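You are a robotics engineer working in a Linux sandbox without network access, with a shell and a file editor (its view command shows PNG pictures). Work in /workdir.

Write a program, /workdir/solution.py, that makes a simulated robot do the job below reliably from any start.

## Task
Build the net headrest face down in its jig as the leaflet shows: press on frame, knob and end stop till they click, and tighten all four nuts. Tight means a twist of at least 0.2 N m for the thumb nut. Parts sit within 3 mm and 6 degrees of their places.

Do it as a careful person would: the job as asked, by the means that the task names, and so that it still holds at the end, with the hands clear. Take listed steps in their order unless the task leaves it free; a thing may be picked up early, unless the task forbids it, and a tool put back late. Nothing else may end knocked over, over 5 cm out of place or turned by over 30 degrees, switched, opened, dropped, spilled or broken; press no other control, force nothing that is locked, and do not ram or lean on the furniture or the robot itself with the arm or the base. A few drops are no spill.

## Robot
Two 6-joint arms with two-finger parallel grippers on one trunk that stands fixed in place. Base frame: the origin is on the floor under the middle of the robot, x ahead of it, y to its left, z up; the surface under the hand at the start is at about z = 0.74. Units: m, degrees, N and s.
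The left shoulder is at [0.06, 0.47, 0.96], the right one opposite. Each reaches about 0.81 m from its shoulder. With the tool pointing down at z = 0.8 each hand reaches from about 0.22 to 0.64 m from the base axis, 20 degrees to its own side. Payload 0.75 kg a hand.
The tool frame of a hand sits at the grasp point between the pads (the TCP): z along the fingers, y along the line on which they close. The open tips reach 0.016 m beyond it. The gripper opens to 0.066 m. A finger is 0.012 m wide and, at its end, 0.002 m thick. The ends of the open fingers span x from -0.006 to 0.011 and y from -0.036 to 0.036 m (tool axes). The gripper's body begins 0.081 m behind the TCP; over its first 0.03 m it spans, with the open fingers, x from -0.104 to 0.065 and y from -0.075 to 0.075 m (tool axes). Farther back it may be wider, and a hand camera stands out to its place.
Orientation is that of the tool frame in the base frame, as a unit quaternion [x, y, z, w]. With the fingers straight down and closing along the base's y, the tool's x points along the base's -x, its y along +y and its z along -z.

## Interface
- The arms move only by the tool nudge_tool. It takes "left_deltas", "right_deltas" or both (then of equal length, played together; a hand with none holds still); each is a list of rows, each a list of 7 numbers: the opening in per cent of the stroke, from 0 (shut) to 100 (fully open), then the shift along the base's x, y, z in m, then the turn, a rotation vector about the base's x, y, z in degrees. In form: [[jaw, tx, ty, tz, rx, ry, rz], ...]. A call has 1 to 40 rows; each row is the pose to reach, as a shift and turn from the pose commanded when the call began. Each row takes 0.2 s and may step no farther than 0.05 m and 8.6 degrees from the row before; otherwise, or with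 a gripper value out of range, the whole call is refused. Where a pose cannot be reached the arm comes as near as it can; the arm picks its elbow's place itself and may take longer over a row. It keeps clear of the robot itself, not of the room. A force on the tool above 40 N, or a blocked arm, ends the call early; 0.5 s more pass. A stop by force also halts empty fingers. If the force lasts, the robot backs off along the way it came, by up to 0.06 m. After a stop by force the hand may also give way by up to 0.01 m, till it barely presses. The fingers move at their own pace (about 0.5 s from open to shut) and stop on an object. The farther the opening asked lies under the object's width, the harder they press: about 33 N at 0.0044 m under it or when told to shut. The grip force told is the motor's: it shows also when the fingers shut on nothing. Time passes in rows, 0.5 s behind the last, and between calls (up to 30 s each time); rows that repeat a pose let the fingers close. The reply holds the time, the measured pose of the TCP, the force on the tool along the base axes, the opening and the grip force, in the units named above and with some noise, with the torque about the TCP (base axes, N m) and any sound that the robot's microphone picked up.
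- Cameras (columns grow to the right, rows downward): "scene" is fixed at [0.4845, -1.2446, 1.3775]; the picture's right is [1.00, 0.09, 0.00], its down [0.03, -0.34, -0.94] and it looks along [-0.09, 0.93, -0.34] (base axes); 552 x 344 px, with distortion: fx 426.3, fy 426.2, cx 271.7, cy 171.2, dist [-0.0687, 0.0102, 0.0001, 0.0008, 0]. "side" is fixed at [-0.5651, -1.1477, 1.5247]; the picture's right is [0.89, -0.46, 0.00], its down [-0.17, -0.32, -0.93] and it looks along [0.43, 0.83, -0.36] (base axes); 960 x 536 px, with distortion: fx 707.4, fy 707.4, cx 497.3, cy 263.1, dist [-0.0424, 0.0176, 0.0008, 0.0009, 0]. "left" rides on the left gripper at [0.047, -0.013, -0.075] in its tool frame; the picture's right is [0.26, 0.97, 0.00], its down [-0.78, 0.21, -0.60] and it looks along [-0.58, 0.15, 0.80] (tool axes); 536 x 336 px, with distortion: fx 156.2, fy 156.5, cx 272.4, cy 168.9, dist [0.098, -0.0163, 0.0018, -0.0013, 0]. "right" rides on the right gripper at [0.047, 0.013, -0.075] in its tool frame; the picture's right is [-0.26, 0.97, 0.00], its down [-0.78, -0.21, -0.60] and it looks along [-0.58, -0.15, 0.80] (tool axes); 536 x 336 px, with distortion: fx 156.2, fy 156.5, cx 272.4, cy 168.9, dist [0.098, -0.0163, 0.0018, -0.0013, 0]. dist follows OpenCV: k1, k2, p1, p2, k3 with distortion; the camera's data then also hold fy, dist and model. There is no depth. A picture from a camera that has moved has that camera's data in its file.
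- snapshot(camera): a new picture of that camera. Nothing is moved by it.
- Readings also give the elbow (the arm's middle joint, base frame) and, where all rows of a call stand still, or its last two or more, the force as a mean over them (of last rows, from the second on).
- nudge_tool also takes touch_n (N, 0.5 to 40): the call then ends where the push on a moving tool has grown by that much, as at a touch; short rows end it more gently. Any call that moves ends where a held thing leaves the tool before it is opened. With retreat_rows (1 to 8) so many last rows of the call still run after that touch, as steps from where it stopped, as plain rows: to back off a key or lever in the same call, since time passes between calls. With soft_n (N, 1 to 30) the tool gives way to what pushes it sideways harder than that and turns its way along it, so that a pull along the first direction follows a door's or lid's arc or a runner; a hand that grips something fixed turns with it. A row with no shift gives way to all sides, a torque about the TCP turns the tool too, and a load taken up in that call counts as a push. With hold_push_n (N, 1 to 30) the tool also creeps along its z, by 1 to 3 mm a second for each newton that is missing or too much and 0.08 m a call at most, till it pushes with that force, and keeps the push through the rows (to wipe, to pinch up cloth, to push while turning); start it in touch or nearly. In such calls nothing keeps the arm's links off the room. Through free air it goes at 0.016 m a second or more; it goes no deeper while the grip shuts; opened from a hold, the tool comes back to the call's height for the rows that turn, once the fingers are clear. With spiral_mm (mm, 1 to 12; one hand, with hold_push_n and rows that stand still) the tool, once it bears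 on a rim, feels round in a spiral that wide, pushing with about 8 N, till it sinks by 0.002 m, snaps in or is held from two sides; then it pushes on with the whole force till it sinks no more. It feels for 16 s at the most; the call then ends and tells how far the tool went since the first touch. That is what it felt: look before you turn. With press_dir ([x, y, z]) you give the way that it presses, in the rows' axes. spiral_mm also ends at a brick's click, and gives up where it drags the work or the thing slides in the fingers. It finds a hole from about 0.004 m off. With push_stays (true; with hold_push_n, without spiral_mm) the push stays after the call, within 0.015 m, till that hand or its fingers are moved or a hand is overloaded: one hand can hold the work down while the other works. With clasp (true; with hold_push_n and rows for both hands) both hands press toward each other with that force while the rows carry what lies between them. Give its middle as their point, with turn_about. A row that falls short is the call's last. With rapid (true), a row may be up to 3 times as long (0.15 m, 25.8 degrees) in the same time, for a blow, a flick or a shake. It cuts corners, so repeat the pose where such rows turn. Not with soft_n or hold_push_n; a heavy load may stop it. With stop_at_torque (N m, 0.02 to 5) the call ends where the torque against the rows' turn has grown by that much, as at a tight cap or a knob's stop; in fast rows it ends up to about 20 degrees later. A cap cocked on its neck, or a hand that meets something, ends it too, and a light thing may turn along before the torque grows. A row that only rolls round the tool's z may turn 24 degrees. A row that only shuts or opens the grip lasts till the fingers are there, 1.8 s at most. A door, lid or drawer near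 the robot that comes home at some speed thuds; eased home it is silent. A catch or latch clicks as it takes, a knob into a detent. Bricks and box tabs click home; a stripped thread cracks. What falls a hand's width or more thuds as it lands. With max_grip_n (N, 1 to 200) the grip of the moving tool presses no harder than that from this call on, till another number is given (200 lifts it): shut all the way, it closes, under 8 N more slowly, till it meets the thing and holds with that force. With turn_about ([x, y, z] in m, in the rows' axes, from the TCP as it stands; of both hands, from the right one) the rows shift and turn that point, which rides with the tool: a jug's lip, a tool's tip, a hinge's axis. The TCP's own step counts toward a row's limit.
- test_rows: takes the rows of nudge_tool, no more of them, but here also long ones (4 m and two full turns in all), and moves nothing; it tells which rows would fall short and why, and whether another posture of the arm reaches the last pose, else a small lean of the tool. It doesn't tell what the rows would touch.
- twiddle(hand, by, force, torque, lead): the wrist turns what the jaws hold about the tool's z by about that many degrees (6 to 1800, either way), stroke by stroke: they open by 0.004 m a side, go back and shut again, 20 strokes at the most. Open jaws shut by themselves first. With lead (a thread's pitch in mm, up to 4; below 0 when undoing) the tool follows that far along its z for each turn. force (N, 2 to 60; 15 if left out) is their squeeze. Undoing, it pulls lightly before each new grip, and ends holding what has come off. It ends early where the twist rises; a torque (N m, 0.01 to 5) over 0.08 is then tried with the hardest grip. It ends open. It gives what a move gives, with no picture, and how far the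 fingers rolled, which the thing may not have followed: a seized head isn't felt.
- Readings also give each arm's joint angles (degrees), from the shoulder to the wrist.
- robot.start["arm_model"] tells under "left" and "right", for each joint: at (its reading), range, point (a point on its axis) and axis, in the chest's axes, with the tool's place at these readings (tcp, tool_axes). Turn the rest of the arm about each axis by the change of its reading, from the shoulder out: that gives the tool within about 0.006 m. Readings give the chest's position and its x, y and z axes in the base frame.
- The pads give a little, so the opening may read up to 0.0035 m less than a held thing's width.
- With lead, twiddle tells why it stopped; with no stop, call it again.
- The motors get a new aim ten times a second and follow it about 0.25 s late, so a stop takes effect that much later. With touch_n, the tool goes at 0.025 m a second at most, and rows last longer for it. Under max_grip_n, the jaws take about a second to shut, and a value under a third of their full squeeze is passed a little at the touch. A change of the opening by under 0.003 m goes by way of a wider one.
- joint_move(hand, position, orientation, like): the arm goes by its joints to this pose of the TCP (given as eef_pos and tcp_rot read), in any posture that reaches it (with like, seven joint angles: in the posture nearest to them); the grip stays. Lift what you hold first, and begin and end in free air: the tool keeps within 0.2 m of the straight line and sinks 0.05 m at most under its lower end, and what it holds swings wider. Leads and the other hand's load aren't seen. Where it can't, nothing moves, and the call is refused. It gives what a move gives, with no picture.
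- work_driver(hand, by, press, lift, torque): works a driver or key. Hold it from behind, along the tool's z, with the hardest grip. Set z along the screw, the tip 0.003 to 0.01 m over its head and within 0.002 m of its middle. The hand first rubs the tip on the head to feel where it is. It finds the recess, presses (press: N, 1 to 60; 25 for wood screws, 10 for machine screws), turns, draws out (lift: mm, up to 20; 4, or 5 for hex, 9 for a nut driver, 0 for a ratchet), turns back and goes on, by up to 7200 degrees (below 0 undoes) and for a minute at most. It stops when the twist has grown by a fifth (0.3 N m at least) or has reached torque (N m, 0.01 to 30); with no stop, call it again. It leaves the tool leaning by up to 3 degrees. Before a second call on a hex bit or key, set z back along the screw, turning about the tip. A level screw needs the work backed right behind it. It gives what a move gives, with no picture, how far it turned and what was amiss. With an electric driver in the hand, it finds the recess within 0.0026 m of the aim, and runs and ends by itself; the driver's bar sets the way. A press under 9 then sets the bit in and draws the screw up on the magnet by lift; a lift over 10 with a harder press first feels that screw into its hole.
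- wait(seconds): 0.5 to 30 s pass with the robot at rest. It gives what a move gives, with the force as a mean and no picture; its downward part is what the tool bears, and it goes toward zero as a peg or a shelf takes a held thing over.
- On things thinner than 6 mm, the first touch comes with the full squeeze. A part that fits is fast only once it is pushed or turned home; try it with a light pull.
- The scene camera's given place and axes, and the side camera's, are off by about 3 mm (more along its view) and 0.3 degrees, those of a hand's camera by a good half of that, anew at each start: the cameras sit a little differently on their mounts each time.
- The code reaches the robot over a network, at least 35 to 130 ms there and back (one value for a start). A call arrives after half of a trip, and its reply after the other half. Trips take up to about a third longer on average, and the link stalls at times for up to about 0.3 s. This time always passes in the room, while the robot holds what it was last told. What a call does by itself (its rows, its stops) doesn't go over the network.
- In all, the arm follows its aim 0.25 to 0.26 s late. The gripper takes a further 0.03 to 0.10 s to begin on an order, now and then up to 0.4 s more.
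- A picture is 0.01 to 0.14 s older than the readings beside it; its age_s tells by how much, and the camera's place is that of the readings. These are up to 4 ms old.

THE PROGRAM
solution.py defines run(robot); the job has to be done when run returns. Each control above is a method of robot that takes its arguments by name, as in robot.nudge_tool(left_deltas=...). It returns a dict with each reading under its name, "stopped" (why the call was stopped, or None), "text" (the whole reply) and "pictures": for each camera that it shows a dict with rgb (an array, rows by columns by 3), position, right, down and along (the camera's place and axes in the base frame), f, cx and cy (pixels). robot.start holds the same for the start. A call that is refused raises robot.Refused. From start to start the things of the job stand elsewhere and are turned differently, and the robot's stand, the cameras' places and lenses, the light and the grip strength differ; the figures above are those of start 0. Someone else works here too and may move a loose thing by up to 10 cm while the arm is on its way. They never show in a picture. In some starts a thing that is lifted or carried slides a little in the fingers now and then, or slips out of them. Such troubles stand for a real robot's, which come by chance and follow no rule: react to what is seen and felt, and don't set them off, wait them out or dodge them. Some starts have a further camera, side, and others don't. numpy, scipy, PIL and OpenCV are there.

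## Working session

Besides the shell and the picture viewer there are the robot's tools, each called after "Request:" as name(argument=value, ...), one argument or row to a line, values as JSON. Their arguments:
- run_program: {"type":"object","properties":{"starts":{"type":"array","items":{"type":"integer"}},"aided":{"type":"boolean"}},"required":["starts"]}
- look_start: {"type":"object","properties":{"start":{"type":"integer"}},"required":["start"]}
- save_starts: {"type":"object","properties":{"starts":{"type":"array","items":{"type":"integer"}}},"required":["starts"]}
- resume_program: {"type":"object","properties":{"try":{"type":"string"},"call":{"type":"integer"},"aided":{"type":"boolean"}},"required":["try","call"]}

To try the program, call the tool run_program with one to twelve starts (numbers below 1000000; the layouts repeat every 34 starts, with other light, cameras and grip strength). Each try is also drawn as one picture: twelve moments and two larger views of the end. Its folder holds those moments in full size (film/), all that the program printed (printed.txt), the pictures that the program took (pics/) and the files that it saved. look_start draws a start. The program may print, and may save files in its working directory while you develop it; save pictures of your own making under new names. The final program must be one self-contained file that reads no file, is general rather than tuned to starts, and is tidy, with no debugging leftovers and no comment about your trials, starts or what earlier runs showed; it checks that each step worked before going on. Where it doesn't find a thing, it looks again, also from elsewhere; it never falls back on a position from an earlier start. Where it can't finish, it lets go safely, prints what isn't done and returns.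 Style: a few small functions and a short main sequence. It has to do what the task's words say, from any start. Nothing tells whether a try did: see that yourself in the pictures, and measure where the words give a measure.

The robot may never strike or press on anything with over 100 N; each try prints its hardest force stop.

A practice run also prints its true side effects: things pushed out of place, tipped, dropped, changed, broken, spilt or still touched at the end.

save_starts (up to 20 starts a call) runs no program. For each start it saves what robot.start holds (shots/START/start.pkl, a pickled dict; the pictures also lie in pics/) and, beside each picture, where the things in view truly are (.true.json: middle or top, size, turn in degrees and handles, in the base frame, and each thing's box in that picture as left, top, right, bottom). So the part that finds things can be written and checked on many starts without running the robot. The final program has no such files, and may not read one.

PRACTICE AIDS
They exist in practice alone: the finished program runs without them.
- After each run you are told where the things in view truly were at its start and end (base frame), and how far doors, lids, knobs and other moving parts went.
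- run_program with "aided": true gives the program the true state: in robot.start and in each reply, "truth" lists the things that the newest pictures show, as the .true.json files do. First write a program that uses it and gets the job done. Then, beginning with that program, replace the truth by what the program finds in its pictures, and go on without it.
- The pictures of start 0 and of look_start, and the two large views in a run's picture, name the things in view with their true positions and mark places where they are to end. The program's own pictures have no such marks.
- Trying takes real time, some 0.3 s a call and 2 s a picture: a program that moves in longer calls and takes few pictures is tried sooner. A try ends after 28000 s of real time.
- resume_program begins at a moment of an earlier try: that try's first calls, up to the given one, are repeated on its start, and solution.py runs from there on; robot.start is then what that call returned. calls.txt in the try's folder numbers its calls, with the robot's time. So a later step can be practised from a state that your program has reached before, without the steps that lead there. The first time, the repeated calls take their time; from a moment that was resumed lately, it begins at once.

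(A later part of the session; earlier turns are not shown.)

```bash
cd /workdir/dev; cat src/f_plan.py src/g_cell.py
```

```text
# ---------------------------------------------------------------- planning

TILTS, ROLLS = np.arange(-56, 57, 8.0), (-14, -8, 0, 8, 14)
SPARES = ((20, 0), (11, 0.7))
DETOUR = 4.0
SWING, NUT_JAWS = 7.5, 37.0


def clearance(poses, balls, bodies, enough=10.0):
    """For each pose of the balls, their least distance from the bodies and the table, up to enough."""
    centres = apply(poses, balls[:, :3])
    radii = np.broadcast_to(balls[:, 3], centres.shape[:-1])
    gaps = np.minimum(centres[..., 2] - radii, enough)
    corners = list(itertools.product(*zip(centres.reshape(-1, 3).min(0), centres.reshape(-1, 3).max(0))))
    for shape, pose in bodies:
        box, margin = apply(inv(pose), corners), radii.max() + enough
        if (box.min(0) < shape.high + margin).all() and (box.max(0) > shape.low - margin).all():
            local = apply(inv(pose), centres)
            near = np.maximum(shape.low - local, local - shape.high).max(-1) - radii < gaps
            gaps[near] = np.minimum(gaps[near], shape.distance(local[near]) - radii[near])
    return gaps.min(-1)


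def padded_gripper(opening):
    """The gripper's balls, with more room to spare the farther they are from the fingertips."""
    balls = gripper_balls(opening)
    balls[:, 3] += (16 - balls[:, 2]).clip(0, 100) * 0.05
    return balls


def grip_pose(x, y, z, top, yaw, width, roll):
    """The tool's poses on a part for all the tilts, with the lowest corner of the fingertips at the height z."""
    opening = width * np.cos(np.radians(roll)) + (top - z) * np.sin(np.radians(abs(roll)))
    lean = turn("x", roll) @ turn("y", 180 - TILTS) @ inv(shift(*PAD))
    tips = apply(lean, TIPS - [0, np.sign(roll) * opening / 2, 0])
    aside = -np.sign(roll) * width / 2 - tips[..., 1].mean(-1)
    return shift(x, y) @ turn("z", yaw) @ shift(0, aside, z - tips[..., 2].min(-1)) @ lean, opening


@functools.cache
def grips_of(kind):
    """The tool poses, openings and costs of all the ways to hold a kind of part."""
    poses, openings, costs = [], [], []
    flips, rolls = (0,) if 180 in kind.twins else HALF_TURN, (0,) if kind.twins == ROUND else ROLLS
    for (x, y, z, top, yaw, width, cost), flip, roll in itertools.product(kind.grips, flips, rolls):
        if top - z - width * np.tan(np.radians(abs(roll))) > 2:
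            grips, opening = grip_pose(x, y, z, top, yaw + flip, width, roll)
            fits = clearance(shift(z=100) @ grips, padded_gripper(opening + 12), [(kind.shape, shift(z=100))]) > 0
            leaning = ((TILTS + 8) / 30) ** 2 + (TILTS.clip(16) / 16 - 1) ** 2 / 2 + abs(roll) / 2
            poses += list(grips[fits])
            openings += [opening] * fits.sum()
            costs += list(cost + leaning[fits])
    return np.array(poses), np.array(openings), np.array(costs)


@functools.cache
def all_grips_of(kind):
    """The same with grips from all other sides too, for a part that has fallen over."""
    poses, openings, costs = map(list, grips_of(kind))
    length = kind.size * (kind.size == kind.size.max()) * (kind.size > 60)
    closings = [np.eye(4), ACROSS] + [turn("z", 90)] * (kind.twins != ROUND)
    for closing, angle, flip, back, share in itertools.product(
            closings, range(0, 360, 15), (0,) if 180 in kind.twins else HALF_TURN, (-2, 2.5, 5.5),
            (-0.3, 0, 0.3) if length.any() else (0,)):
        pose = (shift(*kind.middle + share * length) @ closing @ turn("y", angle) @ turn("z", flip)
                @ inv(shift(*PAD) @ shift(z=back)))
        x, y, z = (apply(inv(pose), kind.shape.skin[0]) - TIPS.mean(0)).T
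        y = y[(z < -0.5) & (np.abs(x) < 7.5 - 0.3 * z)]
        if len(y) > 9 and np.ptp(y) < 48:
            pose = pose @ shift(y=(y.max() + y.min()) / 2)
            if clearance(shift(z=300) @ pose, padded_gripper(np.ptp(y) + 12), [(kind.shape, shift(z=300))]) > 0:
                poses.append(pose)
                openings.append(int(np.ptp(y)))
                costs.append(1 + ((back + 2) / 5) ** 2 + 8 * abs(share))
    return np.array(poses), np.array(openings), np.array(costs)


def reach_costs(cell, hand, tools):
    room = np.minimum(*(cell.calibration.room(hand, shift(z=z) @ tools) for z in (-3, 30)))
    return np.where(room > 0, (tilt_of(-tools) / 60) ** 4 + 1.5 * (1 - room / 15).clip(0) ** 2 + 10 * (1 - room / 6).clip(0) ** 2, np.inf)


def grip_costs(cell, hand, kind, ways, pose, bodies, spare, lowest=0.0):
    """For each twin and grip, what it costs to come down on a part at pose with jaws that are wider by spare."""
    grips, widths, _ = ways(kind)
    tools = (pose @ turn("z", kind.twins))[:, None] @ grips
    costs = reach_costs(cell, hand, tools)
    for width in set(widths):
        some = np.isfinite(costs) & (widths == width)
        if some.any():
            gap = clearance(shift(z=[lowest, lowest + 12, 32]) @ tools[some][:, None],
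                            padded_gripper(min(width + spare, STROKE)), bodies, 4).min(-1)
            costs[some] += np.where(gap > 0, 1.5 * (1 - gap / 4) ** 2, np.inf)
    return costs


class Plan:
    """A way for one hand to take a part from one pose to another."""

    def __init__(self, cell, hand, part, start, goal, sunk=0.0):
        kind, ways = part.kind, all_grips_of if part.fallen() else grips_of
        (grips, widths, costs), bodies = ways(kind), cell.obstacles(part)
        take = np.array([grip_costs(cell, hand, kind, ways, start, bodies, spare) + extra for spare, extra in SPARES])
        put = grip_costs(cell, hand, kind, ways, goal, bodies, 6, sunk)
        self.take_costs, self.put_costs = costs + take.min((0, 1)), costs + put.min(0)
        k = np.argmin(self.take_costs + put.min(0))
        spare, twin = np.unravel_index(take[..., k].argmin(), take.shape[:2])
        self.hand, self.part, self.cost = hand, part, self.take_costs[k] + put[:, k].min()
        self.grips = turn("z", kind.twins)[:, None] @ grips
        self.grip, self.width, self.opening = grips[k], widths[k], min(widths[k] + SPARES[spare][0], STROKE)
        self.start = start @ turn("z", kind.twins[twin])
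        self.goal = goal @ turn("z", kind.twins[put[:, k].argmin()])


def cheapest(plans):
    return min(plans, key=lambda plan: plan.cost)


def plan_carry(cell, *what):
    return cheapest(Plan(cell, hand, *what) for hand in SHOULDERS)


def table_spots(kind, rest):
    """Some poses in which a kind of part could rest on the table, and the points that it would cover there."""
    x, y, yaw = np.random.default_rng(0).uniform((-280, -480, 0), (90, 480, 360), (4000, 3)).T
    spots = shift(x, y) @ turn("z", yaw) @ rest
    covered = apply(spots, kind.balls[:, :3])[..., :2]
    on_table = ((covered > (-291, -570)) & (covered < (290, 570))).all((1, 2))
    return spots[on_table], covered[on_table]


def table_gaps(x, y, shape, pose):
    """How far the points of a grid on the table are from a body."""
    return shape.distance(apply(inv(pose), [level_grid(x, y, z) for z in (3, 25)])).min(0)


def room_beside(covered, shape, pose):
    """For each set of points on the table, their least distance from a body."""
    gaps = table_gaps(np.arange(-300, 300, 5), np.arange(-600, 600, 5), shape, pose)
    return values_at(gaps.T, (covered + [300, 600]) / 5).min(1)


def free_spots(cell, part, rest, reserved=()):
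    """Poses in which a part could rest clear of everything, and what their lack of room costs."""
    spots, covered = table_spots(part.kind, rest)
    room = np.min([room_beside(covered, *body) for body in [*cell.obstacles(part), *reserved]], axis=0)
    return spots[room > 12], (1 - room[room > 12] / 35).clip(0) * 2 + (-230 - spots[room > 12, 0, 3]).clip(0) / 40


def spot_costs(cell, plans, spots, costs):
    """Roughly what it costs to have a part on each spot in a hand, given each plan's costs of its grips."""
    options = []
    for plan, own in zip(plans, costs):
        own = np.broadcast_to(own, plan.grips.shape[:2]).ravel()
        some = np.argsort(own)[:16 + 2 * len(plan.grips)]
        tools = spots[:, None] @ plan.grips.reshape(-1, 4, 4)[some]
        total = reach_costs(cell, plan.hand, tools) + own[some]
        tools, total = tools[range(len(spots)), total.argmin(1)], total.min(1)
        if (reached := np.isfinite(total)).any():
            total[reached] += 5 * (clearance(tools[reached], padded_gripper(30), cell.obstacles(plan.part), 1) < -1)
        options.append(total)
    return np.min(options, axis=0)


def stopover_costs(cell, plans, spots):
    """Roughly what it costs to lay a part on each spot and to take it on from there."""
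    return (spot_costs(cell, plans, spots, [plan.take_costs for plan in plans]) / 3
            + spot_costs(cell, plans, spots, [plan.put_costs for plan in plans]))


def plan_stopover(cell, part, seat, limit=np.inf, reserved=()):
    """A carry to the free spot from which the part is best taken to its seat, if that costs less than limit."""
    plans, best = [Plan(cell, hand, part, part.pose, seat.place(), seat.sunk) for hand in SHOULDERS], None
    spots, cramped = free_spots(cell, part, part.kind.rest, reserved)
    guesses = stopover_costs(cell, plans, spots) + cramped
    for k in np.argsort(guesses)[:8]:
        if guesses[k] + 0.5 < limit:
            first = plan_carry(cell, part, part.pose, spots[k])
            cost = max(first.cost / 3, first.cost - 6) + plan_carry(cell, part, spots[k], seat.place(), seat.sunk).cost + cramped[k]
            if cost < limit:
                best, limit = first, cost
    return best


def plan_removal(cell, part, *reserved):
    """A carry to a spot where a part can wait for its turn."""
    return plan_stopover(cell, part, seat_of(part.kind), reserved=[(OVERHANG, np.eye(4)), *reserved])


def shut_in(cell, seat):
    """The loose parts that could hardly be taken any more once a seat is filled."""
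    def cost(part, bodies):
        return min((grips_of(part.kind)[2] + grip_costs(cell, hand, part.kind, grips_of, part.pose, bodies, 16)).min()
                   for hand in SHOULDERS)

    fixed = cell.obstacles(*cell.loose())
    return [part for part in cell.loose() if part.kind is not seat.kind
            and part.distance(seat.kind.shape, seat.place()) < 170
            and cost(part, [*fixed, (seat.kind.shape, seat.place())]) > cost(part, fixed) + DETOUR]


def plan_room(cell, part, spot, needed):
    """A carry that takes away the nearest of the other parts within the needed distance of this one at a spot."""
    gaps = {other: other.distance(part.kind.shape, spot) for other in cell.loose() if other is not part}
    moves = (plan_removal(cell, other, (part.kind.shape, spot))
             for other in sorted(gaps, key=gaps.get) if gaps[other] < needed)
    return next(filter(None, moves), None)


def plan_clearing(cell, part, plans):
    """A carry that makes room to grip a part, or else at a spot where it could change hands."""
    if np.isinf([plan.take_costs for plan in plans]).all():
        return plan_room(cell, part, part.pose, 120)
    spots, covered = table_spots(part.kind, part.kind.rest)
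    free = np.min([room_beside(covered, *body) for body in cell.obstacles(*cell.loose())], axis=0) > 15
    crowd = sum(room_beside(covered[free], *other.body()) < 20 for other in cell.loose() if other is not part)
    return plan_room(cell, part, spots[free][np.argmin(stopover_costs(cell, plans, spots[free]) + DETOUR * crowd)], 20)


def plan_righting(cell, part):
    """A carry that lays a fallen part in the open, right way up or else so that the next carry can turn it further."""
    plans, onward = [Plan(cell, hand, part, part.pose, part.pose) for hand in SHOULDERS], 0
    for rests in part.kind.rests:
        options, leans = [(np.inf, None)], []
        for rest in rests:
            tools = rest @ plans[0].grips
            lean = np.where(clearance(tools, padded_gripper(30), []) > 0, (tilt_of(-tools) / 60) ** 4, np.inf)
            spots, guesses = free_spots(cell, part, rest, [(OVERHANG, np.eye(4))])
            guesses += spot_costs(cell, plans, spots, [plan.take_costs + lean for plan in plans])
            guesses += spot_costs(cell, plans, spots, [onward + lean] * 2)
            for k in np.argsort(guesses)[:min(4, np.isfinite(guesses).sum())]:
                there = [Plan(cell, hand, part, part.pose, spots[k]) for hand in SHOULDERS]
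                cost = cheapest(there).cost + min((plan.put_costs + onward).min() for plan in there)
                options.append((cost + guesses[k] + apply(rest, part.kind.middle)[2] / 4, cheapest(there)))
            leans.append(lean.min(0))
        if plan := min(options, key=lambda option: option[0])[1]:
            return plan
        onward = np.min(leans, axis=0)
    return None


def plan_laying(cell, arm):
    """A spot nearby where the hand can lay its part down, the way it holds it."""
    part = arm.held
    rests = [rest @ turn("z", twin) for rests in part.kind.rests for rest in rests for twin in part.kind.twins]
    spots, costs = free_spots(cell, part, max(rests, key=lambda rest: rest[2, :3] @ part.pose[2, :3]))
    costs += reach_costs(cell, arm.hand, spots @ arm.grip) + np.linalg.norm((spots - part.pose)[:, :2, 3], axis=1) / 150
    some = np.argsort(costs)[:200]
    gaps = clearance(spots[some] @ arm.grip, padded_gripper(arm.opening + 10), cell.obstacles(part))
    return spots[some[np.argmin(costs[some] - gaps)]]


def plan_next(cell, seat, detours_left):
    """The next carry toward filling a seat, and whether it is the last."""
    for part in filter(Part.fallen, cell.loose()):
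        if plan := plan_righting(cell, part) or plan_room(cell, part, part.pose, 60):
            return plan, False
    for part in shut_in(cell, seat) if detours_left else ():
        if plan := plan_removal(cell, part):
            return plan, False
    plans = {part: [Plan(cell, hand, part, part.pose, seat.place(), seat.sunk) for hand in SHOULDERS]
             for part in cell.loose(seat.kind)}
    direct = cheapest(sum(plans.values(), []))
    limit = direct.cost - DETOUR
    best = min(plan.put_costs.min() for plan in plans[direct.part])
    if detours_left and limit > best:
        detours = [plan_stopover(cell, part, seat, limit) for part in plans]
        if limit > best + 2 * DETOUR and not any(detours):
            detours = [plan_clearing(cell, direct.part, plans[direct.part])]
        if any(detours):
            return cheapest(filter(None, detours)), False
    if np.isinf(limit):
        raise Trouble(f"no hand gets a grip on the {seat.kind.name}")
    return direct, True


def plan_strokes(cell, nut, place):
    """The hand, and the tool's poses, for a long clockwise stroke round a nut's axis."""
    grips, _, costs = grips_of(NUT)
    tools, options = (place @ turn("z", -np.arange(0, 360, SWING)))[:, None] @ grips, []
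    gaps = clearance(tools, padded_gripper(NUT_JAWS), cell.obstacles(nut), 4)
    for hand in SHOULDERS:
        worst = cost = costs + reach_costs(cell, hand, tools) + np.where(gaps > 1, (1 - gaps / 4) ** 2, np.inf)
        for steps in range(1, 25):
            worst = np.maximum(worst, np.roll(cost, -steps, 0))
            first, k = np.unravel_index(worst.argmin(), worst.shape)
            options.append((worst[first, k] + 60 / steps, hand, np.roll(tools[:, k], -first, 0)[:steps + 1]))
    return min(options, key=lambda option: option[0])[1:]


def plan_path(cell, arm, goal):
    """Joint postures that lead the arm, and what it holds, to the goal posture with room to spare."""
    calibration, hand = cell.calibration, arm.hand
    balls = padded_gripper(max(arm.opening, arm.jaws))
    if arm.held:
        own = arm.held.kind.balls
        balls = np.vstack([balls, np.c_[apply(inv(arm.grip), own[:, :3]), own[:, 3]]])
    ends, bodies = [calibration.tool(hand, joints) for joints in (arm.joints, goal)], cell.obstacles(arm.held)
    lowest = [(apply(tool, balls[:, :3])[:, 2] - balls[:, 3]).min() for tool in ends]
    best, best_gap = None, -np.inf
    for height, fold in ((40, 0), (85, 0), (115, 0), (145, 0), (115, 12), (145, 12), (145, 25), (145, 40)):
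        up, down = ([calibration.joints(hand, shift(z=lift) @ tool).clip(LOWEST, HIGHEST)
                     for lift in np.linspace(0, height - low, 2 + int(height - low) // 35)[1:]] if low < height else []
                    for tool, low in zip(ends, lowest))
        first, last = [arm.joints, *up][-1], [goal, *down][-1]
        turned = np.abs(last - first)
        shares = np.linspace(0, 1, 3 + int(max(turned[:3].max() / 4, turned.max() / 8, fold / 4)))[1:, None]
        swing = first + shares * (last - first) + np.sin(np.pi * shares) * fold * np.array([0, -1, 1.2, 0, -0.2, 0])
        swing = swing.clip(LOWEST, HIGHEST)
        gaps = clearance(np.array([calibration.tool(hand, joints) for joints in (first, *swing)]), balls, bodies, 20)
        gap = gaps[1:-1].min() - gaps[[0, -1]].min().clip(12)
        if gap > best_gap + 1:
            best, best_gap = [*up, *swing[:-1], *down[::-1], goal], gap
        if gap > -1:
            break
    return best


# ---------------------------------------------------------------- the work cell

class Part:
    def __init__(self, kind, pose):
        self.kind, self.pose, self.seat = kind, pose, None

    def body(self):
        return self.kind.shape, self.pose

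    def middle(self):
        return apply(self.pose, self.kind.middle)

    def fallen(self):
        """Whether the part lies otherwise than flat and right way up on the table."""
        return np.abs(self.pose[2] - self.kind.rest[2]).max() > 1e-3

    def distance(self, shape, pose):
        return shape.distance(apply(inv(pose) @ self.pose, self.kind.balls[:, :3])).min()


class Cell:
    """The arms and what is known of the jig and the parts."""

    def __init__(self, robot):
        self.calibration, self.parts = Calibration(), []
        self.jig, self.leaflet = Part(JIG, np.eye(4)), shift(150)
        self.lost, self.dropped = [], []
        self.arms = {hand: Arm(robot, hand, self.calibration) for hand in SHOULDERS}

    def bodies(self, *without):
        return [part.body() for part in (self.jig, *self.parts) if part not in without]

    def loose(self, kind=None):
        return [part for part in self.parts if not part.seat and kind in (None, part.kind)]

    def forget(self, part, dropped=False):
        """Notes that a part has to be looked for; one that was dropped may lie any way up."""
        self.parts.remove(part)
        self.lost.append(part)
        self.dropped += [part.kind] * dropped

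    def missing(self):
        return [kind for kind in KINDS if sum(part.kind is kind for part in self.parts) < kind.count]

    def fitted(self, kind):
        return next(part for part in (self.jig, *self.parts) if part.kind is kind)

    def seated(self, seat):
        return next(part for part in self.parts if part.seat is seat)

    def obstacles(self, *without):
        return self.bodies(*without) + [(LEAFLET, self.leaflet), (STAND, inv(self.calibration.jig()))]

    def park(self, arm):
        if np.abs(arm.joints - PARKED).max() > 5:
            arm.follow(plan_path(self, arm, PARKED))

    def travel(self, arm, tool):
        """Brings the tool down to a pose from above, with the other arm out of the way."""
        for other in self.arms.values():
            if other is not arm:
                self.park(other)
        above, there = (self.calibration.joints(arm.hand, shift(z=z) @ tool).clip(LOWEST, HIGHEST) for z in (10, 0))
        arm.follow(plan_path(self, arm, above) + [there], learn=True)

    def look(self, arm, view=None):
        """Takes a picture, and improves the calibration by what it shows of the jig."""
        view, doubt = view or arm.view(), self.calibration.doubt(arm.hand, arm.joints)
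        reach = int(np.clip(3 + 8 * np.sqrt(np.trace(doubt[3:, 3:])), 4, 30))
        move, share, information = fit([view], self.jig.body(), view.pose,
                                       2 * doubt + np.diag([1, 1, 1, 0.1, 0.1, 0.1]), self.bodies(self.jig), reach)
        if share > 0.55:
            self.calibration.learn(arm.hand, arm.joints, inv(move) @ view.pose, information)
            view.pose = arm.tool() @ self.calibration.mount(arm.hand)
            arm.set_joints(arm.joints)
        return view

    def locate(self, views, part, doubt, pivot=None, reach=8):
        """Where the pictures show a part, and the share of its outline that they show there."""
        pivot = shift(*part.middle()) if pivot is None else pivot
        move, share, _ = fit(views, part.body(), pivot, doubt, self.bodies(part), reach)
        return move @ part.pose, share
```

```bash
cd /workdir/dev; cat src/h_survey.py src/i_build.py
```

```text
# ---------------------------------------------------------------- finding things

GRAIN = 2.0
ASIDES = (0, 0), (-60, 50), (-60, -50)
TABLE_AXES = np.arange(-310, 230, GRAIN), np.arange(-610, 610, GRAIN)
OFF_TABLE = level_grid(np.array([-2000, -305]), np.arange(-900, 901, 50)).reshape(-1, 3)


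def correlate(image, template):
    return cv2.filter2D(image.astype(np.float32), -1, template.astype(np.float32), borderType=cv2.BORDER_CONSTANT)


def spot_jig(view):
    """How well a patch of wood on the blue table matches the jig, and where it is."""
    steps = np.arange(-600, 601, 5.0)
    grid = level_grid(steps, steps, 9.0)
    pixels = view.project(grid)
    red, _, blue = np.moveaxis(view.colours(pixels), -1, 0)
    warmth = view.shows(pixels) * ((red - blue) / (red + blue + 20) * 10).clip(-1, 1)
    gap = JIG.shape.distance(grid[70:-70, 70:-70])
    ring = (gap > 0) & (gap < 30)
    scores = correlate(warmth, (gap < 0) / (gap < 0).sum() - ring / ring.sum())
    return scores.max(), grid.reshape(-1, 3)[scores.argmax(), :2]


def tones_of(colours):
    """Lightness, warmth and redness of colours that are given as shares of the table's."""
    return np.log(colours + 0.01) @ np.float32([(1 / 3, 1, 1), (1 / 3, 0, -2), (1 / 3, -1, 1)])


def top_view(views, grid):
    """The tones at the points of a grid, and how well each is seen."""
    total, weights = 0, 1e-6
    for view in views:
        rays, pixels = view.pose[:3, 3] - grid, view.project(grid)
        weight = view.shows(pixels) * unit(rays)[..., 2] ** 6 * 270 ** 2 / (rays ** 2).sum(-1)
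        total, weights = total + view.colours(pixels) / view.table_colour * weight[..., None], weights + weight
    return tones_of((total + 1e-6) / weights[..., None]), weights


def likeness(tones, ranges):
    low, high = np.transpose(ranges)
    return (0.5 + np.minimum(tones - low, high - tones) / [0.2, 0.07, 0.15]).min(-1).clip(0, 1)


@functools.cache
def footprint(kind):
    """A template that is positive on the part, seen from above, and negative round it."""
    steps = np.arange(0, np.linalg.norm(kind.shape.high[:2] - kind.middle[:2]) + 12, GRAIN)
    steps = np.r_[-steps[:0:-1], steps]
    covered = np.any([kind.shape.distance(level_grid(steps + kind.middle[0], steps + kind.middle[1], z)) < 0
                      for z in np.arange(2, kind.shape.high[2], 5)], axis=0)
    gap = GRAIN * cv2.distanceTransform(np.uint8(~covered), cv2.DIST_L2, 5)
    ring = (gap / 2 - 1.5).clip(0, 1) * (gap < 9)
    return covered / covered.sum() - ring / ring.sum()


def matches(views, kind, vacant):
    """The poses in which the vacant part of the table best shows a kind's colour and footprint."""
    grid, template = level_grid(*TABLE_AXES, kind.look.height), footprint(kind)
    like = likeness(top_view(views, grid)[0], kind.look.tones) * vacant
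    yaws, middle = np.arange(0, 360 / len(kind.twins), min(20, 900 / len(template))), (len(template) // 2,) * 2
    scores = np.array([correlate(like, cv2.warpAffine(template, cv2.getRotationMatrix2D(middle, yaw, 1), None))
                       for yaw in yaws])
    best = scores.max(0)
    for _ in range(kind.count + 3):
        i, j = np.unravel_index(best.argmax(), best.shape)
        if best[i, j] > 0.3:
            place = shift(*grid[i, j, :2]) @ turn("z", yaws[scores[:, i, j].argmax()])
            yield from place @ turn("z", (0,) if kind.twins == ROUND else (0, 180 / len(kind.twins))) @ kind.rest
        cv2.circle(best, (int(j), int(i)), len(template) // 3 + 3, 0, -1)


def levelled(kind, like, pose):
    """The pose nearest to the given one that a part comes to when it is slid on the level from like."""
    turned = pose @ inv(like)
    turned = turn("z", np.degrees(np.arctan2(turned[1, 0] - turned[0, 1], turned[0, 0] + turned[1, 1]))) @ like
    return shift(*(apply(pose, kind.middle) - apply(turned, kind.middle))[:2]) @ turned


def best_views(cell, views, part):
    """Up to three pictures that show most of a part, from near by and from above; the best comes last."""
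    points, worth = apply(part.pose, part.kind.balls[:, :3]), {}
    for view in views:
        ray = view.pose[:3, 3] - part.middle()
        worth[view] = view.sees(points, cell.bodies(part)).mean() ** 2 * ray[2] / (ray @ ray)
    return [view for view in sorted(views, key=worth.get)[-3:] if worth[view] >= 0.55 * max(worth.values())]


def contrast(view, part):
    """How much more a part's colour shows on it than round it."""
    look, (points, normals) = part.kind.look, part.kind.shape.skin
    points, normals = apply(part.pose, points), normals @ part.pose[:3, :3].T
    pixels = view.project(points)
    facing = (unit(view.pose[:3, 3] - points) * normals).sum(1).clip(0) * (normals[:, 2] + 0.1).clip(0) * view.shows(pixels)
    ring = view.silhouette(*part.body(), 9) & ~view.silhouette(*part.body(), 3) & (view.free > 0)
    inside, outside = (likeness(tones_of(colours / view.table_colour), look.tones)
                       for colours in (values_at(view.rgb, pixels), view.rgb[ring]))
    return np.average(inside, weights=facing + 1e-9) - outside.sum() / (len(outside) + 1)


def ends_right(view, part):
    """Zero where the light marks that tell a part's ends apart show at the right end, and less where they don't."""
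    if not len(part.kind.look.marks):
        return 0
    tones, weights = top_view([view], apply(part.pose @ turn("z", HALF_TURN), part.kind.look.marks))
    return np.average(tones[0, :, 0] - tones[1, :, 0], weights=weights.min(0)).clip(-0.2, 0.2) - 0.2


def examine(cell, views, part):
    """Improves a flat part's pose from the pictures that show it best; returns how well they show it, up to 2."""
    views, scores, doubt = best_views(cell, views, part), [], min(part.kind.size.max() / 10, 8)
    pose, _ = cell.locate(views, part, [doubt, doubt, 0.3, 0.2, 0.2, 6], reach=int(2 * doubt))
    part.pose = levelled(part.kind, part.pose, pose)
    for view in views:
        pose, share = cell.locate([view], part, [2, 2, 0.3, 0.2, 0.2, 3], reach=5)
        scores.append(share + contrast(view, Part(part.kind, pose)) + ends_right(view, Part(part.kind, pose)))
        if share > 0.4:
            part.pose = levelled(part.kind, part.pose, pose)
    return np.mean(scores)


def recognise(cell, views, sure):
    """Adds the missing parts that the pictures show lying flat with a score above sure; returns the doubtful ones."""
    def fits_in(part):
        return part.kind in cell.missing() and all(
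            min(other.distance(*part.body()), part.distance(*other.body())) > -1 for other in cell.parts)

    vacant = np.min([table_gaps(*TABLE_AXES, *body) for body in cell.obstacles()], axis=0) > 3
    found = [Part(kind, pose) for kind in cell.missing() for pose in matches(views, kind, vacant)]
    scores = {part: examine(cell, views, part) for part in found}
    ranking = sorted(scores, key=scores.get, reverse=True)
    for part in ranking:
        if scores[part] > sure and fits_in(part) and part.kind not in cell.dropped:
            note('found', part.kind.name, scores[part], part.pose[:2, 3], yaw_of(part.pose))
            cell.parts.append(part)
    return [part for part in ranking if scores[part] > 0.6 and part.kind in cell.missing()]


def evidence(cell, view, kind):
    """For each pixel, how far its colour speaks for a part of this kind, from -0.5 to 0.5."""
    like = likeness(tones_of(view.rgb / view.table_colour), kind.look.tones).astype(np.float32)
    known = [apply(pose, piece[:, :3]) for shape, pose in [*cell.bodies(), (LEAFLET, cell.leaflet)]
             for piece in shape.pieces if len(piece)]
    alike = [region for region in map(view.region, [*known, OFF_TABLE]) if like[region].sum() > 0.2 * region.sum()]
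    for region in alike:
        like[region] = like[region].clip(0, 0.48)
    like[view.free == 0] = 0.35
    return cv2.GaussianBlur(like, (5, 5), 1) - 0.5


def support_gaps(cell, kind, poses):
    """How far a part in each pose would float above the things under it, or be sunk into them."""
    corners = kind.shape.edges[::1 + len(kind.shape.edges) // 120, :3]
    return np.abs(clearance(poses, np.pad([*corners, *kind.shape.skin[0][:80]], ((0, 0), (0, 1))), cell.bodies(), 30))


def tumble(cell, views, kind, place, radius):
    """Poses near a place, any way up, in which a part best covers its colour in the pictures; the best come first."""
    def shown(points):
        return [values_at(image, view.project(points)) for view, image in zip(views, images)]

    def rate(poses):
        points, normals = (skin[:90] for skin in kind.shape.skin)
        points, normals = apply(poses, points - kind.middle), normals @ poses[:, :3, :3].swapaxes(1, 2)
        facing = [(unit(view.pose[:3, 3] - points) * normals).sum(2).clip(0) for view in views]
        covered = np.mean(np.multiply(facing, shown(points)) * (normals[..., 2] + 0.3).clip(0), axis=(0, 2))
        return 8 * covered - 0.02 * support_gaps(cell, kind, poses @ shift(*-kind.middle))

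    images, random = [evidence(cell, view, kind) for view in views], np.random.default_rng(0)
    spots = random.uniform((-radius, -radius, 0), (radius, radius, 130), (60000, 3)) + [*place[:2], 0]
    likely = np.mean(shown(spots[:, None] + random.normal(size=(8, 3)) * np.median(kind.size) / 6), axis=(0, 2))
    poses = shift(*spots[np.argsort(-likely)[:200]].T)
    poses[:, :3, :3] = Rotation.random(len(poses), random).as_matrix()
    scores = rate(poses)
    for step in np.geomspace(1, 0.08, 90):
        moves = shift(*random.normal(size=(3, len(poses))) * 5 * step)
        moves[:, :3, :3] = Rotation.from_rotvec(random.normal(size=(len(poses), 3)) * 0.5 * step).as_matrix()
        tried = rate(poses @ moves)
        poses, scores = np.where((tried > scores)[:, None, None], poses @ moves, poses), np.maximum(tried, scores)
    return poses[np.argsort(-scores)] @ shift(*-kind.middle)


def settle(cell, views, kind, pose):
    """The part that the pictures show near a pose, and how well they show it, up to 2."""
    part = Part(kind, pose)
    for doubt, reach in ((2.5, 8), (1.0, 4)):
        part.pose, share = cell.locate(views, part, np.repeat([doubt, doubt * 20 / kind.size.max() ** 0.5], 3), reach=reach)
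    colour = np.mean([contrast(view, part) for view in views])
    return part, share + colour - 0.04 * (support_gaps(cell, kind, part.pose) - 1.5).clip(0)


def find_fallen(cell, views, lost, radius):
    """The part, and its score, that the pictures best show within radius of a lost one."""
    kind, poses = lost.kind, [lost.pose]
    for pose in tumble(cell, views, kind, lost.middle(), radius):
        if len(poses) < 14 and np.abs(apply(np.array(poses) - pose, kind.balls[:, :3])).max((1, 2)).min() > 8:
            poses.append(pose)
    best, _ = max((settle(cell, views, kind, pose) for pose in poses), key=lambda found: found[1])
    found = [settle(cell, views, kind, best.pose @ flip) for flip in kind.lookalikes()]
    note('fallen', kind.name, *[f"{tilt_of(p.pose):.0f}:{s:.2f}" for p, s in found], best.middle())
    return max(found, key=lambda found: found[1])


def find_leaflet(views, otherwise):
    """The pose of the leaflet's lower edge: the line beyond the jig where the table's blue gives way to paper."""
    poses = (shift(*np.mgrid[110:215:3, -45:46:15])[..., None, :, :] @ turn("z", range(-14, 15, 2))).reshape(-1, 4, 4)
    before, beyond = (likeness(top_view(views, apply(poses, [(x, y, 0) for y in range(-200, 201, 20)]))[0], PALE)
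                      for x in (-5, 5))
    note('leaflet', (beyond - before).mean(1).max(), to_twist(poses[(beyond - before).mean(1).argmax()]))
    steps = (beyond - before).mean(1)
    return poses[steps.argmax()] if steps.max() > 0.3 else otherwise


def viewpoints(cell, hand, target, distances):
    """Free tool poses from which the camera sees a point above its fingers."""
    sights = apply(MOUNTS[hand], np.outer(distances, unit(np.array([0, -0.55, 1]))))
    leans = turn("z", np.arange(0, 360, 20))[:, None] @ turn("y", np.arange(130, 231, 12.5))
    tools = (shift(*target) @ leans[:, :, None] @ shift(*-sights.T)).reshape(-1, 4, 4)
    tools = tools[cell.calibration.room(hand, tools) > 5]
    if len(tools):
        tools = tools[clearance(tools, padded_gripper(4), cell.obstacles(), 50) > 49]
    return tools


def look_at(cell, target, distance=270, aside=(0, 0)):
    """A picture of a point, taken from about aside of straight above it."""
    options, target = [], np.r_[target, 0][:3]
    for hand, arm in cell.arms.items():
        for tool in viewpoints(cell, hand, target, distance + np.array([0, 25, 50, 90, 140, 220])):
            away = (tool @ MOUNTS[hand])[:3, 3] - target - [*aside, distance]
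            swing = np.abs(joints_for(hand, cell.calibration.jig() @ tool) - arm.joints).max()
            options.append((np.linalg.norm(away) + swing / 3, arm, tool))
    if not options:
        raise Trouble("a place can't be looked at")
    _, arm, tool = min(options, key=lambda option: option[0])
    arm.jaws = 4
    cell.travel(arm, tool)
    return cell.look(arm)


def find_jig(cell):
    for waist in (None, 35, 55, 15):
        sightings = []
        for arm in cell.arms.values():
            if waist:
                arm.follow(plan_path(cell, arm, PARKED + [waist * SENSES[arm.hand][0], 10, -20, 0, -10, 0]))
            sightings.append(spot_jig(arm.view()))
        score, place = max(sightings, key=lambda sighting: sighting[0])
        note('jig', sightings)
        if score > 0.85:
            return cell.calibration.move_jig(place)
    raise Trouble("the jig isn't to be seen")


def calibrate(cell, arm):
    """Looks at the jig from the poses that tell most about the arm's errors."""
    calibration, hand = cell.calibration, arm.hand

    def worth(tool):
        joints = calibration.joints(hand, tool)
        far = np.linalg.norm((tool @ MOUNTS[hand])[:3, 3] - [-60, 0, 200 if seen else 290])
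        doubt = np.log(np.linalg.det(calibration.doubt(hand, joints))) if seen else 0
        return doubt - np.abs(joints - arm.joints).max() / 80 - (far / 110) ** 2

    seen, arm.jaws = 0, 4
    for target in itertools.islice(itertools.cycle(((-70, 0), (-60, 70), (-60, -70))), 16):
        cell.travel(arm, max(viewpoints(cell, hand, target, (220, 290, 370) if seen else (290, 370)), key=worth))
        view = arm.view()
        if not seen:
            view.pose = shift(*-spot_jig(view)[1]) @ view.pose
        cell.look(arm, view)
        seen = sum(sighting[0] == hand for sighting in calibration.sightings)
        if seen == 7:
            return
    raise Trouble(f"the {hand} camera doesn't make out the jig")


def survey(cell, aside):
    """Pictures of the whole table."""
    targets = ((-210, 70), (-200, 250), (-190, 440), (40, 440), (60, 240), (100, 60))
    views = [look_at(cell, (x, y * j), aside=aside) for j in BOTH for x, y in targets]
    grid = level_grid(np.arange(-270, 131, 20), np.arange(-520, 521, 20))
    for aside in ASIDES:
        seen = top_view(views, grid)[1] + (JIG.shape.distance(grid) < 5)
        if seen.min() < 0.1:
            views.append(look_at(cell, grid.reshape(-1, 3)[seen.argmin(), :2], aside=aside))
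    cell.leaflet = find_leaflet(views, cell.leaflet)
    return views


def look_round(cell, place, distance):
    """Pictures of a place from three sides."""
    return [look_at(cell, place, distance, distance * aside) for aside in np.array([(-0.2, -0.7), (-0.7, 0), (-0.1, 0.7)])]


def scrutinise(cell, lost):
    """Looks round a lost part's place, and then closely at what shows there, for a part that may lie any way up."""
    kind = lost.kind
    part, score = find_fallen(cell, look_round(cell, lost.middle() * [1, 1, 0.3], 240), lost, 160)
    if score > 0.6:
        views = look_round(cell, part.middle(), 115 + kind.size.max() / 3)
        part, score = find_fallen(cell, views, part, 30)
    if score > 1.0:
        flat = Part(kind, levelled(kind, kind.rest, part.pose))
        if np.abs(apply(flat.pose - part.pose, kind.balls[:, :3])).max() < 3.5:
            part = flat
            examine(cell, views, part)
        note('found fallen', kind.name, score, part.middle(), tilt_of(part.pose))
        cell.parts.append(part)


def identify(cell, views):
    """Adds the missing parts that the pictures show, after a closer look at those that they leave in doubt."""
    recognise(cell, views, 1.35)
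    tried = []
    for part in recognise(cell, views, 1.35):
        alike = [other for other in tried if other.kind is part.kind]
        if part.kind in cell.missing() and len(alike) <= part.kind.count and all(
                np.linalg.norm(other.middle() - part.middle()) > 20 for other in alike):
            tried.append(part)
            if part.kind in cell.dropped:
                scrutinise(cell, part)
            else:
                distance = 150 + part.kind.size.max() / 2
                recognise(cell, [look_at(cell, part.middle(), distance, (0, 30 * j)) for j in BOTH], 1.2)


def find_missing(cell):
    """Looks for lost parts where they were last seen, then for all missing ones over the whole table."""
    while cell.lost:
        lost = cell.lost.pop()
        if lost.kind in cell.missing() and lost.kind not in cell.dropped:
            identify(cell, [look_at(cell, lost.middle() + [0, 60 * j, 0]) for j in BOTH])
        if lost.kind in cell.missing():
            scrutinise(cell, lost)
    for aside in ASIDES:
        if cell.missing():
            identify(cell, survey(cell, aside))
        cell.dropped = cell.missing()
    if cell.missing():
        raise Trouble(f"the {cell.missing()[0].name} isn't to be seen")


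# ---------------------------------------------------------------- handling

def track_held(cell, arm, view):
    """Measures how the held part sits in the fingers, in which it may have slid down or swung."""
    part, pads = arm.held, arm.tool() @ shift(*PAD)
    part.pose, downward = arm.tool() @ inv(arm.anchor), np.r_[pads[2, :3] * [1, 0, 1], 0, 0, 0]
    sliding = np.diag(np.square([2, 0.6, 2, 1.5, 9, 1.5])) + 16 * np.outer(downward, downward)
    pose, share = cell.locate([view], part, [0.8, 0.6, 0.25, 1, 1.5, 1], pads)
    slid, slid_share = cell.locate([view], part, sliding, pads, 20)
    note('held', to_twist(inv(pads) @ pose @ inv(part.pose) @ pads), share, to_twist(inv(pads) @ slid @ inv(part.pose) @ pads), slid_share)
    moved = np.subtract(*(view.project(apply(each, part.kind.balls[:, :3])) for each in (slid, pose)))
    if slid_share > share + 0.15 and np.median(np.linalg.norm(moved, axis=1)) > 2:
        pose, arm.anchor = slid, inv(slid) @ arm.tool()
    part.pose, arm.grip = pose, inv(pose) @ arm.tool()


def pick_up(cell, plan):
    arm, part = cell.arms[plan.hand], plan.part
    note('plan', part.kind.name, plan.hand, plan.cost, plan.grip[:3, 3], Rotation.from_matrix(plan.grip[:3, :3]).as_euler('ZXY', True), plan.goal[:3, 3])
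    arm.jaws, part.pose = plan.opening, plan.start
    clear = apply(part.pose, part.kind.balls[:, :3])[:, 2].max() - apply(part.pose @ plan.grip, PAD)[2] + 14
    for height, doubt, reach in ((clear + 50, 6, 18), (clear + 12, 2.5, 10), (clear - 3, 1.5, 8)):
        if height > clear + 20:
            cell.travel(arm, shift(z=height) @ part.pose @ plan.grip)
        else:
            arm.glide(shift(z=height) @ part.pose @ plan.grip, learn=True)
        pose, share = cell.locate([cell.look(arm)], part, [doubt, doubt, 0.5, 0.25, 0.25, doubt], reach=reach)
        note('seen', offset(part.pose, pose), share)
        if share < 0.35:
            cell.forget(part)
            raise Trouble(f"the {part.kind.name} isn't where it was")
        part.pose = levelled(part.kind, part.pose, pose)
    part.pose = pose
    arm.glide(pose @ plan.grip, step=7)
    note('at grip', offset(pose @ plan.grip, arm.tool()))
    arm.set_jaws(0)
    note('width', arm.opening, plan.width, offset(pose @ plan.grip, arm.tool()))
    if abs(arm.opening + 1.5 - plan.width) > 3.5:
        cell.forget(part)
        raise Trouble(f"the fingers missed the {part.kind.name}")
    pads = plan.grip @ shift(*PAD)
    slack = to_twist(inv(pose @ pads) @ arm.tool() @ shift(*PAD))
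    arm.held = part
    arm.grip = arm.anchor = pads @ from_twist(slack * [1, 0, 1, 0, 1, 0]) @ inv(shift(*PAD))
    arm.lift(30)
    track_held(cell, arm, cell.look(arm))


def let_go(arm):
    arm.held = None
    arm.set_jaws(arm.opening + 8)
    arm.lift(40)


def put_down(cell, arm, spot):
    part = arm.held
    cell.travel(arm, shift(z=20) @ spot @ arm.grip)
    track_held(cell, arm, cell.look(arm))
    arm.glide(*shift(z=[10, -1]) @ spot @ arm.grip, step=6, short=9)
    part.pose = levelled(part.kind, spot, part.pose)
    let_go(arm)


def sight(cell, arm, seat, place):
    """The tool pose that puts the held part at its place on its base, from a picture of both."""
    view, base = cell.look(arm), cell.fitted(seat.base)
    track_held(cell, arm, view)
    pose, _ = cell.locate([view], base, [1, 1, 0.4, 0.15, 0.15, 0.5], base.pose @ place, 6)
    tips = min(4, 130 / np.abs(arm.held.kind.balls).max()) * np.mgrid[-1:1:9j, -1:1:9j].reshape(2, -1)
    goals = pose @ place @ turn("x", tips[0]) @ turn("y", tips[1]) @ arm.grip
    short = -cell.calibration.room(arm.hand, shift(z=-4) @ goals)
    goal = goals[np.argmin(np.hypot(*tips) + 5 * short.clip(0))]
    if clearance(shift(z=seat.sunk) @ goal, gripper_balls(arm.opening), cell.bodies(arm.held)) < -3:
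        raise Trouble(f"the {seat.kind.name} has slid too far in the fingers")
    return goal


def push_home(cell, arm, seat, place, goal):
    """Pushes a part down its guides, harder each time, and tells whether it clicked or came to the bottom."""
    for extra in (0, 4, 10, 18)[:4 if seat.kind is FRAME else 3 if seat.kind in SNAPPING else 2]:
        arm.glide(shift(*offset(goal, arm.tool())[:2], (seat.sunk or -4) - extra) @ goal, step=4, short=9)
        landed = offset(sight(cell, arm, seat, place) @ inv(arm.grip), arm.held.pose)
        note('down', landed, seat.sunk, arm.clicks)
        if arm.clicks if seat.kind in SNAPPING else landed[2] < seat.sunk + 2.3:
            return True
    return False


def insert(cell, arm, seat, place):
    """Sets the held part into its guides, trying round the spot where it lands on their rim."""
    hover = seat.entry + 3 + 0.02 * np.abs(seat.kind.balls).max()
    cell.travel(arm, shift(z=hover + 25) @ cell.fitted(seat.base).pose @ place @ arm.grip)
    arm.glide(shift(z=hover + 8) @ sight(cell, arm, seat, place), step=8, learn=True)
    goal = sight(cell, arm, seat, place)
    for attempt in range(16):
        aim = shift(*apply(turn("z", 137.5 * attempt), (0.45 * np.sqrt(attempt) * (attempt % 4 > 0), 0, 0)))
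        arm.glide(*shift(z=[hover + 6, hover]) @ aim @ goal, step=7, learn=True)
        goal = sight(cell, arm, seat, place)
        arm.glide(shift(z=seat.entry - 7) @ aim @ goal, step=3)
        landed = offset(goal @ inv(arm.grip), arm.held.pose)
        note('in', aim[:2, 3], landed, seat.entry)
        if arm.clicks or landed[2] < seat.entry - 2.5 + 0.1 * attempt and push_home(cell, arm, seat, place, goal):
            return
    raise Trouble(f"the {seat.kind.name} doesn't go into its place")


def move_aside(cell, plan):
    pick_up(cell, plan)
    put_down(cell, cell.arms[plan.hand], plan.goal)


def fetch(cell, seat):
    """Picks a part up in a grip that can bring it to its seat, and returns the plan for that."""
    for detours_left in range(9, -1, -1):
        plan, last = plan_next(cell, seat, detours_left)
        if last:
            pick_up(cell, plan)
            return plan
        move_aside(cell, plan)


def confirm_seated(cell, views, part, seat):
    """Notes a part as fitted, and says so, if the pictures show it level and right down in its seat."""
    part.pose = due = cell.fitted(seat.base).pose @ seat.pose @ shift(z=5.7 * (part.kind is NUT))
    pose, share = cell.locate(views, part, [0.8, 0.8, 2.5, 3, 3, 1.5])
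    error = offset(due @ shift(*part.kind.middle), pose @ shift(*part.kind.middle))
    note('rest', error, share)
    if share > 0.4 and error[2] < 2.8 and np.hypot(*error[:2]) < 3 and np.abs(error[3:]).max() < 5:
        part.seat, (pose, _) = seat, cell.locate(views, part, [1, 1, 0.01, 0.01, 0.01, 1])
    part.pose = pose
    return part.seat is seat


def fit_part(cell, seat):
    find_missing(cell)
    plan = fetch(cell, seat)
    arm, part = cell.arms[plan.hand], plan.part
    arm.clicks = 0
    try:
        insert(cell, arm, seat, seat.pose @ inv(seat.place()) @ plan.goal)
    except Trouble:
        if not arm.clicks:
            raise
    let_go(arm)
    if arm.clicks:
        part.seat = seat
    if not (confirm_seated(cell, [cell.look(arm)], part, seat)
            or confirm_seated(cell, look_round(cell, part.middle(), 130 + part.kind.size.max() / 3), part, seat)):
        cell.forget(part, dropped=True)
        raise Trouble(f"the {part.kind.name} doesn't sit right")


def tighten(cell, seat):
    """Screws a nut down stroke by stroke, till its twist stops two strokes running."""
    nut, place = cell.seated(seat), cell.fitted(seat.base).pose @ seat.pose
    hand, tools = plan_strokes(cell, nut, place)
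    arm, turned, stops = cell.arms[hand], 0, 0
    note('strokes', hand, len(tools), tools[0][:3, 2])
    arm.jaws = NUT_JAWS
    cell.travel(arm, shift(z=28) @ tools[0])
    arm.glide(tools[0], step=6, learn=True)
    while stops < 2:
        arm.set_jaws(0)
        if abs(arm.opening - 24.5) > 2.5 or turned > 3200:
            raise Trouble("a thumb nut doesn't screw down")
        stops = 0 if arm.glide(*tools[1:], stop_at_torque=0.3) else stops + 1
        reached = np.argmin([np.linalg.norm(offset(arm.tool(), tool)) for tool in tools])
        note('turn', arm.opening, reached, offset(tools[reached], arm.tool()), stops)
        turned += SWING * reached
        arm.set_jaws(NUT_JAWS)
        if stops < 2:
            arm.glide(*tools[reached::-1], learn=True)
    arm.lift(40)
    nut.pose = place
    cell.look(arm)
    note('turned', turned)


def recover(cell):
    """Lays down what a hand still holds, and opens and lifts the hands."""
    for arm in cell.arms.values():
        for _ in range(3):
            with contextlib.suppress(Trouble):
                if arm.held and arm.opening > 5:
                    arm.lift(35)
                    put_down(cell, arm, plan_laying(cell, arm))
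        if arm.held:
            cell.forget(arm.held, dropped=True)
        if arm.jaws == 0:
            with contextlib.suppress(Trouble):
                let_go(arm)
```

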